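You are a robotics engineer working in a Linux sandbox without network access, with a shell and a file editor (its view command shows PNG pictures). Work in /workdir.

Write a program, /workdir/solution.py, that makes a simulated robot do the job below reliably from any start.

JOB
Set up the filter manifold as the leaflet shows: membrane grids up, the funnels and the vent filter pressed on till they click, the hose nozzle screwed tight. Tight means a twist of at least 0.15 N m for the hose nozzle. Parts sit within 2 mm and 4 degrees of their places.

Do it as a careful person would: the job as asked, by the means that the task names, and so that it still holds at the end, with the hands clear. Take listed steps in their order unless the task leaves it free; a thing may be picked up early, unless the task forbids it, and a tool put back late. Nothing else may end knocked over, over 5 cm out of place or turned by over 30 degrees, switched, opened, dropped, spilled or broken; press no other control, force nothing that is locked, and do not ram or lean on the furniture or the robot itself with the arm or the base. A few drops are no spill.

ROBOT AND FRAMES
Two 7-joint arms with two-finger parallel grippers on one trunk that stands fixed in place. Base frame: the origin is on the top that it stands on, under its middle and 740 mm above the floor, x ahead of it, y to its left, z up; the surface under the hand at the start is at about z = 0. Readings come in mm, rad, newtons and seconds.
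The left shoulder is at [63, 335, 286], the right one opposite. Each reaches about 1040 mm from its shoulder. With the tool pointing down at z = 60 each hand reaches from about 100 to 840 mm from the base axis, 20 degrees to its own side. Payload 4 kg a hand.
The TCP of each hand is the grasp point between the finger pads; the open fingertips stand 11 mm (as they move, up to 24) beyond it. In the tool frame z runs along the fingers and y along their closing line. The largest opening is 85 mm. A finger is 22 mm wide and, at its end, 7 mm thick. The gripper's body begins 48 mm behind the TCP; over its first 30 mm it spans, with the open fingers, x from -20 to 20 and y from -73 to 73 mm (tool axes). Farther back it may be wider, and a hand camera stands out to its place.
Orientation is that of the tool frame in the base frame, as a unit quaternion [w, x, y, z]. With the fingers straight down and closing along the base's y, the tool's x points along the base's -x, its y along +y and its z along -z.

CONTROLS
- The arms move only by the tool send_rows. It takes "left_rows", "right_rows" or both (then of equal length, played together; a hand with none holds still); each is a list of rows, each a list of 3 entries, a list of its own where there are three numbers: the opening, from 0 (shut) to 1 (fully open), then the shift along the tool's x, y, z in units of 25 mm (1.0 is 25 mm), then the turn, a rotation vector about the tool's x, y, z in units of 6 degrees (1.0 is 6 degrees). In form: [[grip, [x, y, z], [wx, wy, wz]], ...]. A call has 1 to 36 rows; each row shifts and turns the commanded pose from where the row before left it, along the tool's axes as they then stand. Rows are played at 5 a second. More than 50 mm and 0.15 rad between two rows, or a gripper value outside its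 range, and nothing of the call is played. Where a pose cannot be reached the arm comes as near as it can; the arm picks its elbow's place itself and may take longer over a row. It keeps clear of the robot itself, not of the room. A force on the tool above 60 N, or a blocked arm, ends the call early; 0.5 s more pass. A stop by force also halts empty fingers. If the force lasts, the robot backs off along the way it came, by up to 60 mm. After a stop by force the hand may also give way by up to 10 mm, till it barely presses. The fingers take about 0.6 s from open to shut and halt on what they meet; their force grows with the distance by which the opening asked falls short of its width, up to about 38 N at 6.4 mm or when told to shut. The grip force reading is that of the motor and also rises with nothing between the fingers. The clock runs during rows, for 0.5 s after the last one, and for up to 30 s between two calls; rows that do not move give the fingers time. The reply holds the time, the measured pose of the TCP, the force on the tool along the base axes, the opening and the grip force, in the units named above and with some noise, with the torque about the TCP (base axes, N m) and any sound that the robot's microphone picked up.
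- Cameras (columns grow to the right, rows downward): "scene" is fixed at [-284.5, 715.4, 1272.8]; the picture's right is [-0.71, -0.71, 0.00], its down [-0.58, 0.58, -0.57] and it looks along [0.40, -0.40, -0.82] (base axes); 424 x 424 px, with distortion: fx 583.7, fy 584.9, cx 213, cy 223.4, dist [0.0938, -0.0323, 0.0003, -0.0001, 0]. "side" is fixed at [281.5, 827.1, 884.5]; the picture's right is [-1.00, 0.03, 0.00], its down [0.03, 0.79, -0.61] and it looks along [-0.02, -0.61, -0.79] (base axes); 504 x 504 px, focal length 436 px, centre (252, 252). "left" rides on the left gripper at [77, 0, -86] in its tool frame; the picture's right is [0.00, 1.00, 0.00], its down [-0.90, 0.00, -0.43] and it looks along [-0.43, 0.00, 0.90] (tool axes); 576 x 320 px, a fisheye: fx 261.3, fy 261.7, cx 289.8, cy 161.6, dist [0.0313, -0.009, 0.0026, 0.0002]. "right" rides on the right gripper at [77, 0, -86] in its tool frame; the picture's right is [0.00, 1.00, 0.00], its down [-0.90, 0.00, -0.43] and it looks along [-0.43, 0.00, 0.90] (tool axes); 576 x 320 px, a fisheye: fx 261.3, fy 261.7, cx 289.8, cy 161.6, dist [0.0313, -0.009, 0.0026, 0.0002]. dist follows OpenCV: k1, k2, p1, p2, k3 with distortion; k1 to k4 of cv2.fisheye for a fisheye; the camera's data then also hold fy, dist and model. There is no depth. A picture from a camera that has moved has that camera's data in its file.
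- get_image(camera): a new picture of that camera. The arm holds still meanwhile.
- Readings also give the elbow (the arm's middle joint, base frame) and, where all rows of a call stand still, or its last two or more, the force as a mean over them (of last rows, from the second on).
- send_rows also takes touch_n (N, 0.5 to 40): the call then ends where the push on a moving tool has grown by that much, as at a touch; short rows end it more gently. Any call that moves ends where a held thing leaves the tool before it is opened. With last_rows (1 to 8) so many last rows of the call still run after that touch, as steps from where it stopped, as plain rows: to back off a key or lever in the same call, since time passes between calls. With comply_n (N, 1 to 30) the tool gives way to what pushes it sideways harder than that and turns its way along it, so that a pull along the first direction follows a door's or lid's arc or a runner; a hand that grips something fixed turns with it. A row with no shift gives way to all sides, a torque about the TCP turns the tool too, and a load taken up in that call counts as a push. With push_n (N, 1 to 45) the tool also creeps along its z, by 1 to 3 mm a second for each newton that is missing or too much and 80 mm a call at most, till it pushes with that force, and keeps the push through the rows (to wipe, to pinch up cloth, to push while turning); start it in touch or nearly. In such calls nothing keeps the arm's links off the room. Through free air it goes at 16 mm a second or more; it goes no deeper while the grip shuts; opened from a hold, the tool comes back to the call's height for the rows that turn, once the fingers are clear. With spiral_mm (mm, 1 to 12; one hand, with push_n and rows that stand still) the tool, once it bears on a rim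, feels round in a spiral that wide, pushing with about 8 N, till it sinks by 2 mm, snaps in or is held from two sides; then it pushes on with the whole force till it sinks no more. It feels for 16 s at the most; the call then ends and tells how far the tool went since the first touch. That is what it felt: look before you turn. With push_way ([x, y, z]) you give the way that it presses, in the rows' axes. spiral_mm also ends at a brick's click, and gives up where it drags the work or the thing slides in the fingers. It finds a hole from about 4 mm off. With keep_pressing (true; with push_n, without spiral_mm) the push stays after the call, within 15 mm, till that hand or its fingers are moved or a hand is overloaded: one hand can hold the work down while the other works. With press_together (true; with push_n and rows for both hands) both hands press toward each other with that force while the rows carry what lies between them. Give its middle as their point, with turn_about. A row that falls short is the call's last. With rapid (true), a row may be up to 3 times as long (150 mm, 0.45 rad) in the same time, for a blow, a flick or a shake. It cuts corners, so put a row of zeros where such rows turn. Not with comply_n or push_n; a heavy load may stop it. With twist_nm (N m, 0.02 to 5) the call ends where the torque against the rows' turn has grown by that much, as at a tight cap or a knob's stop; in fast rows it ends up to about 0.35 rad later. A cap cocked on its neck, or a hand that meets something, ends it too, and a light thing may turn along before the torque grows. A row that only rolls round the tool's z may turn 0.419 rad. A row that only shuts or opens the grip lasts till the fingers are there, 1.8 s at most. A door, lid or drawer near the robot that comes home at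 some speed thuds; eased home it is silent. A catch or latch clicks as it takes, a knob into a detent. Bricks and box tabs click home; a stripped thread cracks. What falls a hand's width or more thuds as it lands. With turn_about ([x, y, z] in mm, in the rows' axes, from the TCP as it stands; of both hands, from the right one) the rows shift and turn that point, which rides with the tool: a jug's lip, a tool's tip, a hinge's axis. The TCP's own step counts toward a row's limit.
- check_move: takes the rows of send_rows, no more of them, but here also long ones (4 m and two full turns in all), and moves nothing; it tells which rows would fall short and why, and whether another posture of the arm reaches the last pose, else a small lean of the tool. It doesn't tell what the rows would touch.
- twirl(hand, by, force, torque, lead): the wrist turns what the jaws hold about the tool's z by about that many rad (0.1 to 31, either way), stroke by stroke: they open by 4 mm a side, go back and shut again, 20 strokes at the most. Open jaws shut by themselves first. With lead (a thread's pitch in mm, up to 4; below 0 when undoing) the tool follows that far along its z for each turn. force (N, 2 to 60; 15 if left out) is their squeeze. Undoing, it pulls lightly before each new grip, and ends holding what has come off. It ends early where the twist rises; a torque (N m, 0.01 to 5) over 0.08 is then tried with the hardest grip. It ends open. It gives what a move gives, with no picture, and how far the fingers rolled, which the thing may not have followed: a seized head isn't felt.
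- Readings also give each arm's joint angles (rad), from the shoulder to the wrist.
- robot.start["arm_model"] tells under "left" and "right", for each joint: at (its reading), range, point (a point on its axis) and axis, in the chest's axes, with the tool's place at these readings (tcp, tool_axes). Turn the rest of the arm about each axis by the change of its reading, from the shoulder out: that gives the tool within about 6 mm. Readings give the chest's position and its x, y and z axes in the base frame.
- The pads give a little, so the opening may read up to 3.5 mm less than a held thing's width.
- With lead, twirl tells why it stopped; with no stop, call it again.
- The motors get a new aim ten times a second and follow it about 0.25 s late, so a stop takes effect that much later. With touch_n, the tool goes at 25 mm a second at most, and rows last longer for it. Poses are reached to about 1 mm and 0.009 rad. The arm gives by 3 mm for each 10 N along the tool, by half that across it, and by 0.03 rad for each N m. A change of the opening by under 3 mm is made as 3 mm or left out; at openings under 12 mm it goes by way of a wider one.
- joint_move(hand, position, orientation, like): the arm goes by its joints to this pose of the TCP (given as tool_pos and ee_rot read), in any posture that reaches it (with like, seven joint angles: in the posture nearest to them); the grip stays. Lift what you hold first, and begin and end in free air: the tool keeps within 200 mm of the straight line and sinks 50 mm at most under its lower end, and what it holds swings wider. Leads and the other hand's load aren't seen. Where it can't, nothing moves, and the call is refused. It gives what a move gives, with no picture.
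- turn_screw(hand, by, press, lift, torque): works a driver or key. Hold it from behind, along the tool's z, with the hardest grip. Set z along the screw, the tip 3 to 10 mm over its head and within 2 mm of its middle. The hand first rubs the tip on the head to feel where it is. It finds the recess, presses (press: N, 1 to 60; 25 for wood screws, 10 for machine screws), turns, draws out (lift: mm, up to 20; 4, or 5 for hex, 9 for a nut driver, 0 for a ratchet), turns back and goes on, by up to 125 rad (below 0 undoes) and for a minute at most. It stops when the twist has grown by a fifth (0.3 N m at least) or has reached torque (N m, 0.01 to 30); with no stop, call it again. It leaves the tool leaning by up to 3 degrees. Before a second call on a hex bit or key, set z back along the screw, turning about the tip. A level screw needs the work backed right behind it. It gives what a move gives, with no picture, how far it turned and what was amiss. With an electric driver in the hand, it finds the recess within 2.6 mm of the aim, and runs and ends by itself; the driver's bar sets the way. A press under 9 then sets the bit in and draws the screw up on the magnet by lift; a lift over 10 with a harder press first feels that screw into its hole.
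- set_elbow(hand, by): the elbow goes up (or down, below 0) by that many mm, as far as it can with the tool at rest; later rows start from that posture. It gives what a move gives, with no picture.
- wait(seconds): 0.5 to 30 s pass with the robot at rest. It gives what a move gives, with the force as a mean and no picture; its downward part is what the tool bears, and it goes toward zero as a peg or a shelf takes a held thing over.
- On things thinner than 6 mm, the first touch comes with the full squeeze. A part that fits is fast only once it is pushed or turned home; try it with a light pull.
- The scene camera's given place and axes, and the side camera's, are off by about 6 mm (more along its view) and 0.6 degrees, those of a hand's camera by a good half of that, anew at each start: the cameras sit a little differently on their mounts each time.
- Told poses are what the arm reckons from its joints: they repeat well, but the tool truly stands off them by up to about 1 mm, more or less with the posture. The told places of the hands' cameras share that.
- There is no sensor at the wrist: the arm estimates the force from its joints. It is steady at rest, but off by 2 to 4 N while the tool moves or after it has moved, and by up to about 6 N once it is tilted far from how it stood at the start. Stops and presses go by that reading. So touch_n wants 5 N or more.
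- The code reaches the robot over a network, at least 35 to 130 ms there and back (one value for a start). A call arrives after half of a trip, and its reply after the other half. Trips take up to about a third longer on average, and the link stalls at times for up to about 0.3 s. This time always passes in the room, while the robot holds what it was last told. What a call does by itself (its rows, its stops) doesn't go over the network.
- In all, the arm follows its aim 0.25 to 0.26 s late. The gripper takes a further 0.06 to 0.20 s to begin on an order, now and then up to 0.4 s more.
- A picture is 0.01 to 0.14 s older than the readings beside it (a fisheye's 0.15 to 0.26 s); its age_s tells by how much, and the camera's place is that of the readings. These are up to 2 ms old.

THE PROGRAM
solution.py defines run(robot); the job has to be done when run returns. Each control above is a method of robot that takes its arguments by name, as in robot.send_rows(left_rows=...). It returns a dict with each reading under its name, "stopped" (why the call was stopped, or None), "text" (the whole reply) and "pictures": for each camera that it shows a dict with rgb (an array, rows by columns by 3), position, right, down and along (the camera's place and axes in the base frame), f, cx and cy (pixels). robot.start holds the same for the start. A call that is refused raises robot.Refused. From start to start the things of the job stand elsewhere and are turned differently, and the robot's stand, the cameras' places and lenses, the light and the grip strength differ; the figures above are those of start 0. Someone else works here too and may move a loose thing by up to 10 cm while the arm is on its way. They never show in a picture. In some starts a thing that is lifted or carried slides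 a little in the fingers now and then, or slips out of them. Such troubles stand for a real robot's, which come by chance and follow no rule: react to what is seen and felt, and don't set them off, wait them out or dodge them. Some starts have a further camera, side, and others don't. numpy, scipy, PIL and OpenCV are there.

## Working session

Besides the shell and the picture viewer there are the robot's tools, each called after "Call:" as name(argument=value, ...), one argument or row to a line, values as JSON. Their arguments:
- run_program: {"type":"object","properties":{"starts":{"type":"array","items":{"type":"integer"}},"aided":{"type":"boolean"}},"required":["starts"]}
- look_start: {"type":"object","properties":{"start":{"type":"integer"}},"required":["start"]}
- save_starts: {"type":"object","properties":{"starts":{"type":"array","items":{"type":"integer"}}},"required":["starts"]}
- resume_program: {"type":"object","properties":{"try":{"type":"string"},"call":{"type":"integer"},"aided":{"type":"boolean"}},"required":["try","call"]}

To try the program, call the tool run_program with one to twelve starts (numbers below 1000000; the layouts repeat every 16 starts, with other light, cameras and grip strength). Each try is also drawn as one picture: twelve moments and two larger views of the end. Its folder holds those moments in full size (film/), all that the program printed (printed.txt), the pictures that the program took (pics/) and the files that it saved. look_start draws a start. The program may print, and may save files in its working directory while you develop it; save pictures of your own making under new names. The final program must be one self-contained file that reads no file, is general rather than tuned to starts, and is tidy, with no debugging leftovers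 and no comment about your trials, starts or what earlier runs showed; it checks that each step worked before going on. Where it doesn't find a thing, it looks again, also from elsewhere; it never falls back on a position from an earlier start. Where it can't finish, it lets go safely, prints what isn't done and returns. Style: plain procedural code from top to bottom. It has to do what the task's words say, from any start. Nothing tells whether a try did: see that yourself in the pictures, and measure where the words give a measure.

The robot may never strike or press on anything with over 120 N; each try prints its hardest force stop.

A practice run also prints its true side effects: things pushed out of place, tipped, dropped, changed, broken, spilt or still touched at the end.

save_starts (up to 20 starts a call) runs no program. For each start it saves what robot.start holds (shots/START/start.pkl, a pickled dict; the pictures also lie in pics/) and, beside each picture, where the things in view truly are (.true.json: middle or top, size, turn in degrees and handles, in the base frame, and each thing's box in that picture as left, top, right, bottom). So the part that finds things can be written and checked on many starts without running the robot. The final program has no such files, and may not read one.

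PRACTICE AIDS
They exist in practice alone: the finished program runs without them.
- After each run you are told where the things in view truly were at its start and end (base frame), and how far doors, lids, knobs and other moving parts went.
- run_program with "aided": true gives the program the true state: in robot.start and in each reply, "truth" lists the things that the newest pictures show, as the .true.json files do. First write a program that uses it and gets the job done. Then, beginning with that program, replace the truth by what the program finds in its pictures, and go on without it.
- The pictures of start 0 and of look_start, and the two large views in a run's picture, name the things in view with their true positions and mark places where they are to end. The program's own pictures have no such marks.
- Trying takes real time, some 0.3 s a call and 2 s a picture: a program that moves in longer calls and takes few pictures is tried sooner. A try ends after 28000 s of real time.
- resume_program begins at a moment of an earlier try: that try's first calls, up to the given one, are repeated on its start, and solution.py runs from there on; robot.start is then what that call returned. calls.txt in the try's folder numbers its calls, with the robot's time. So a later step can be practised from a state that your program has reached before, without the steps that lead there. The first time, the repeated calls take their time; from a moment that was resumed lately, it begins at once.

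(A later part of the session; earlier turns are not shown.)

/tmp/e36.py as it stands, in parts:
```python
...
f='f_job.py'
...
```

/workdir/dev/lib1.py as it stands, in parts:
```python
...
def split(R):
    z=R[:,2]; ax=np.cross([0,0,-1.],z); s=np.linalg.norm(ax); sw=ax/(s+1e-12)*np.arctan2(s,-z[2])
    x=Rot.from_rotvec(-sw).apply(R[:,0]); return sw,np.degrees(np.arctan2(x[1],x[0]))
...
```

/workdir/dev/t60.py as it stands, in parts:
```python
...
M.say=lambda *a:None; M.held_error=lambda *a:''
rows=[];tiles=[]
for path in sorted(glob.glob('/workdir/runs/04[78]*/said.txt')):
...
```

View /tmp/m.png

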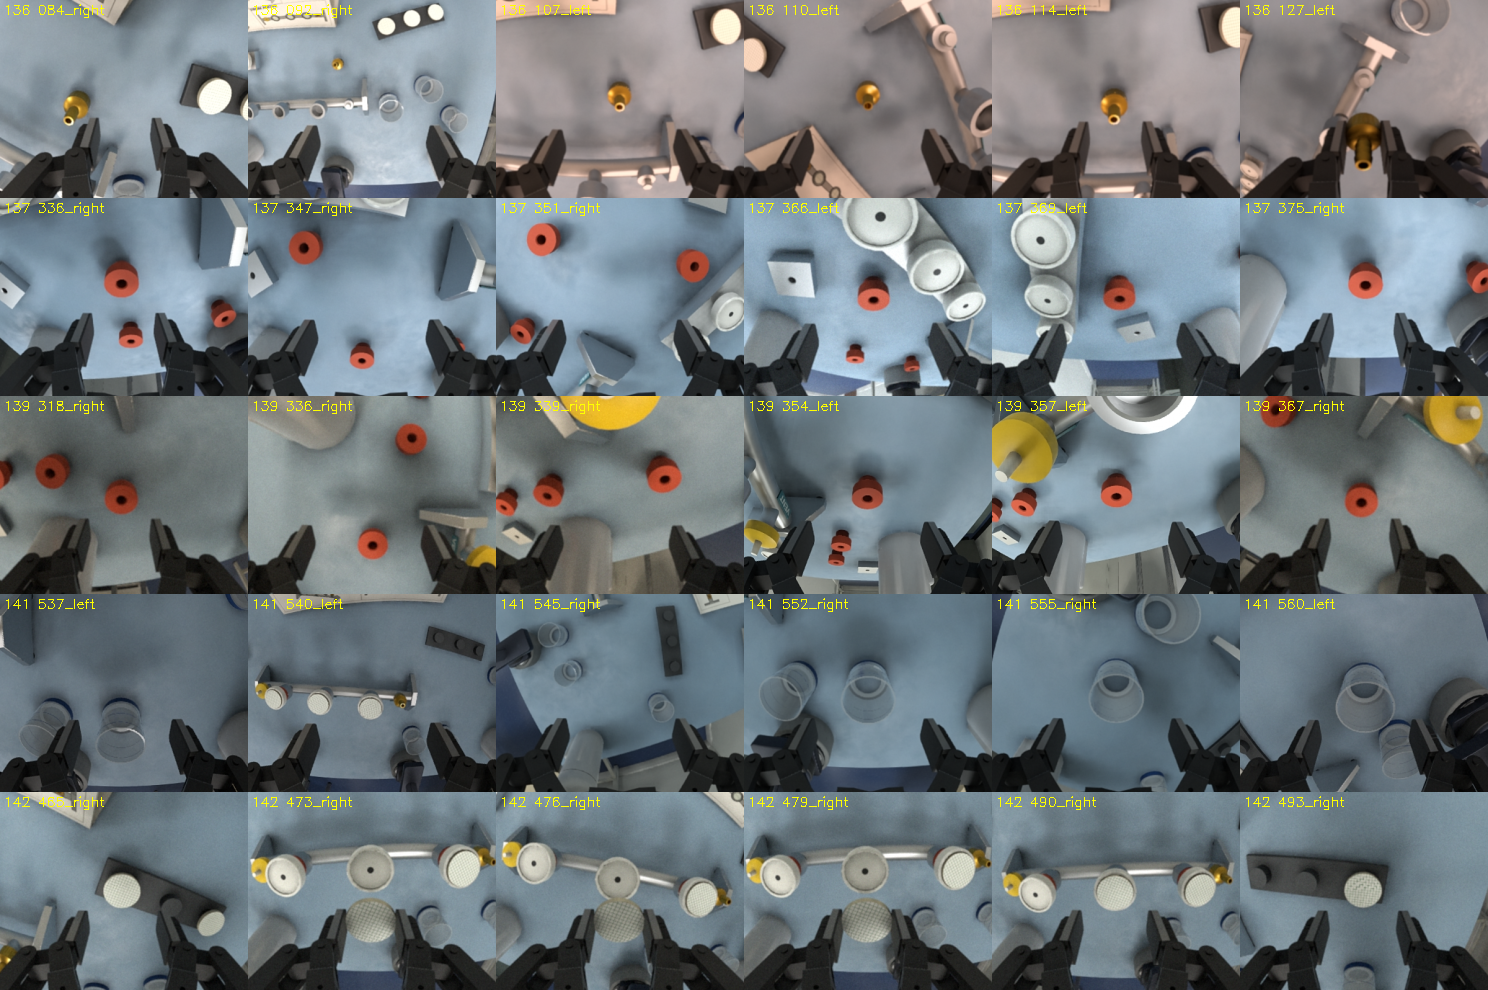

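```bash
cd /workdir && python3 - <<'EOF'
import glob,json
for s,a,b in((137,336,347),(139,318,336),(142,473,479)):
    calls=[l.split() for l in open(f'runs/057_start{s}/calls.txt')]
    gi=[i for i,c in enumerate(calls) if c[3]=='get_image']
    fs=sorted([f for f in glob.glob(f'runs/057_start{s}/pics/*.json') if '/000_' not in f],key=lambda f:int(f.split('/')[-1].split('_')[0]))
    ids=[int(f.split('/')[-1].split('_')[0]) for f in fs]
    print(s,len(gi),len(ids))
    off=len(gi)-len(ids)
    i,j=gi[ids.index(a)+off],gi[ids.index(b)+off]
    print(' ; '.join(' '.join([c[0],c[1],c[3]]+c[4:]) for c in calls[i:j+1]))
EOF
grep -n "def pick_up" -A48 solution.py; ls runs/057_start139/film
```

```text
137 59 59
297 494.5 get_image ; 298 497.7 send_rows ; 299 498.7 send_rows ; 300 499.6 send_rows ; 301 500.6 send_rows ; 302 501.9 send_rows ; 303 503.5 send_rows ; 304 505.4 send_rows ; 305 507.7 send_rows ; 306 509.3 send_rows ; 307 509.3 get_image
139 59 59
278 483.4 get_image ; 279 486.4 send_rows ; 280 487.4 send_rows ; 281 488.3 send_rows ; 282 489.3 send_rows ; 283 490.3 send_rows ; 284 491.2 send_rows ; 285 492.2 send_rows ; 286 493.6 send_rows ; 287 494.9 send_rows ; 288 496.9 send_rows ; 289 499.1 send_rows ; 290 500.6 set_elbow ; 291 505.0 send_rows ; 292 509.3 send_rows ; 293 511.3 set_elbow ; 294 513.6 send_rows ; 295 513.7 get_image
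142 53 53
426 777.1 get_image ; 427 778.6 send_rows ; 428 779.5 send_rows ; 429 779.6 get_image ; 430 781.1 send_rows ; 431 782.1 send_rows ; 432 782.2 get_image
1346:def pick_up(plan):
1347-    """Takes the part as planned; says whether it is in the hand."""
1348-    hand, part = plan.hand, plan.part
1349-    job.opening[hand] = min(plan.width + SPARE, 85)
1350-    if travel(hand, shifted(plan.goal, HOVER * UP)):
1351-        job.refused.append((hand, plan.goal))
1352-        return False
1353-    centre, axis = centre_of(part), part.axis
1354-    if not sight(look(hand), part):
1355-        job.refused.append((hand, plan.goal))
1356-        forget(part)
1357-        return False
1358-    if np.linalg.norm(centre_of(part) - centre) > 6 or angle_between(part.axis, axis) > 8:
1359-        return False
1360-    goal = shifted(plan.goal, centre_of(part) - centre)
1361-    stopped = move(hand, [shifted(goal, 35 * UP), goal], 5, touch_n=10) or settle(hand, goal)
1362-    if not stopped and np.abs(gap_to(hand, goal)).max() < 2:
1363-        ground = np.append(centre_of(part)[:2], hull_of(part.kind, part.foot, part.axis)[:, 2].min())
1364-        plan.hold, plan.as_it_lay = hold_of(hand, part.foot, part.axis), hold_of(hand, ground, UP)
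1365-        set_opening(hand, 0)
1366-        if holds(hand, plan) and not nudge(hand, HOVER * UP, 8, touch_n=15):
1367-            forget(part)
1368-            return True
1369-    job.refused.append((hand, goal))
1370-    let_go(hand, plan.width + 3)
1371-    forget(part)
1372-    examine(part.kind, centre_of(part))
1373-    return False
1374-
1375-
1376-def push_of(hand):
1377-    return (reading(hand, 'force') - job.rest_force)[2]
1378-
1379-
1380-def lower_onto(hand, goal, touch=7):
1381-    """Lowers the hand till it bears on something; gives its height over the goal."""
1382-    job.rest_force = reading(hand, 'force')
1383-    move(hand, shifted(goal, -6 * UP), 2, touch_n=touch)
1384-    return -gap_to(hand, goal)[2]
1385-
1386-
1387-def ease_off(hand):
1388-    if push_of(hand) > 3:
1389-        nudge(hand, 0.3 * (push_of(hand) - 2) * UP)
1390-
1391-
1392-def put_down(plan, upright):
1393-    """Sets the held part down in the open, as it lay or upright; upright it goes to an empty stand if it has one."""
1394-    hand, kind, grip = plan.hand, plan.part.kind, grip_for(plan.hold if upright else plan.as_it_lay)
00_0s.png
01_41s.png
02_91s.png
03_139s.png
04_194s.png
05_272s.png
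06_341s.png
07_473s.png
08_669s.png
09_827s.png
10_968s.png
11_1109s.png
```

```bash
cd /workdir && python3 - <<'EOF'
import numpy as np
for name in('chk2','chk3'):
    src=open(f'/tmp/{name}.py').read(); g={}
    exec(src[src.index('E={'):src.index('tiles=[]')],g); R=[]
    for s,(m,st,v,n) in g['E'].items():
        v,n=np.array(v,float),np.array(n,float); mid=(v+n+np.array(m[:2]))/3; u=(v-n)/np.linalg.norm(v-n)
        for k,o in zip(st,(100,0,-100)): R.append(np.array(k)-(mid+o*u))
    R=np.array(R); print(name)
    for i,k in enumerate(('bung','base','membrane','funnel')):
        n=np.linalg.norm(R[:,i],axis=1); print(' ',k,'mean',R[:,i].mean(0).round(2),'sd',R[:,i].std(0).round(2),'rms',np.sqrt((n**2).mean()).round(2),np.sort(n)[-4:].round(2))
EOF
cd dev; sed -n 1,40p hook.py; cat x_last.py
```

```text
chk2
  bung mean [0.08 0.11] sd [0.51 0.55] rms 0.76 [1.05 1.2  1.27 1.33]
  base mean [0.14 0.25] sd [0.58 0.57] rms 0.86 [1.39 1.46 1.6  1.67]
  membrane mean [0.31 0.28] sd [0.74 0.61] rms 1.05 [1.46 1.67 2.05 2.54]
  funnel mean [0.14 0.25] sd [0.58 0.57] rms 0.86 [1.39 1.46 1.6  1.67]
chk3
  bung mean [0.03 0.06] sd [0.44 0.44] rms 0.63 [1.   1.   1.01 1.2 ]
  base mean [0.22 0.11] sd [0.58 0.57] rms 0.85 [1.44 1.54 1.61 1.63]
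  membrane mean [0.36 0.25] sd [0.66 0.72] rms 1.07 [1.61 1.63 2.   2.16]
  funnel mean [0.22 0.11] sd [0.58 0.57] rms 0.85 [1.44 1.54 1.61 1.63]


# ---- development harness ----
import pickle as _pickle, time as _time, traceback as _tb, types as _types
_LOG = []
def _wrap(robot):
    proxy = _types.SimpleNamespace(start=robot.start, Refused=robot.Refused)
    def make(name):
        def call(**k):
            try: r = getattr(robot, name)(**k)
            except robot.Refused as e:
                say('  REFUSED', name, str(e)[:300], joints_of(k.get('hand', 'left')))
                raise
            who = [f.name + ':' + str(f.lineno) for f in _tb.extract_stack()[:-1] if f.filename == __file__]
            _LOG.append((name, k, r, who))
            return r
        return call
    for n in ('send_rows', 'get_image', 'check_move', 'twirl', 'joint_move', 'set_elbow', 'wait'):
        setattr(proxy, n, make(n))
    return proxy
def _fmt(x):
    if isinstance(x, list) or isinstance(x, np.ndarray) and x.ndim: return '[' + ' '.join(_fmt(v) for v in x) + ']'
    if isinstance(x, (float, np.floating, np.ndarray)): return ('%.2f' if abs(x) < 1 else '%.1f') % x
    if isinstance(x, dict): return ' '.join(k[0] + _fmt(v) for k, v in x.items())
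    if isinstance(x, tuple): return ' '.join(_fmt(v) for v in x)
    return str(x)
_SAID = []
def say(*a): _SAID.append(f'{len(_LOG):4d} ' + _fmt(a))
def joints_of(hand): return np.degrees(reading(hand, 'joint angles')).round().astype(int)
def held_error(kind, foot, axis):
    T = next((l[2].get('truth') for l in _LOG[::-1] if l[0] == 'get_image'), None)
    T = [t for t in T or [] if kind in t['name']]
    if not T: return ''
    c = foot + axis * max(z for r, z in SHAPES[kind].outline) / 2
    t = min(T, key=lambda t: np.linalg.norm(c - t['centre']))
    return ('err', np.round(c - t['centre'], 1), 'tilt', round(angle_between(axis, UP)), t['tilt'])
_run = run
def run(robot):
    t = _time.process_time()
    _LOG.clear(); _SAID.clear(); _LOG.append(('start', {}, robot.start, []))


_withdraw = withdraw
def withdraw():
    if not steps_left():
        x, y, _ = job.manifold
        look_from(job.busy, max(x + 30, 260), SIDE[job.busy] * y, 0)
    _withdraw()
```

```bash
cd /workdir && python3 - <<'EOF'
import numpy as np
src=open('/tmp/chk3.py').read(); g={}
exec(src[src.index('E={'):src.index('tiles=[]')],g)
for s,(m,st,v,n) in g['E'].items():
    v,n=np.array(v,float),np.array(n,float)
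    print(s,'vent-nozzle span off',round(np.linalg.norm(v-n)-330,1),'middle off',round(np.linalg.norm((v+n)/2-m[:2]),1),'heading off',round(np.degrees(np.arctan2(*(n-v)[::-1]))-m[2],1))
EOF
for s in $(seq 136 147); do cmp solution.py runs/057_start$s/solution.py; done; md5sum solution.py; grep -nE "open\(|pickle|truth|say\(|imwrite|#D|start [0-9]|trial" solution.py; grep -n "^import\|^from" solution.py
```

```text
136 vent-nozzle span off 0.4 middle off 0.0 heading off -0.2
137 vent-nozzle span off -0.4 middle off 0.0 heading off 0.4
138 vent-nozzle span off 0.2 middle off 0.0 heading off 0.1
139 vent-nozzle span off 0.2 middle off 0.0 heading off 0.3
140 vent-nozzle span off -0.5 middle off 0.5 heading off 0.1
141 vent-nozzle span off 0.1 middle off 0.7 heading off 0.3
142 vent-nozzle span off -0.5 middle off 0.7 heading off 0.3
143 vent-nozzle span off 0.1 middle off 0.5 heading off 0.4
144 vent-nozzle span off 0.4 middle off 0.0 heading off 0.2
145 vent-nozzle span off 0.6 middle off 0.0 heading off 0.5
146 vent-nozzle span off 0.0 middle off 0.5 heading off -0.1
147 vent-nozzle span off 0.4 middle off 0.5 heading off 0.1
8ceab192027d2c72e03ed31492f5b06a  solution.py
7:from types import SimpleNamespace as Record
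9:import cv2
10:import numpy as np
11:from scipy.optimize import least_squares
12:from scipy.spatial.transform import Rotation
```

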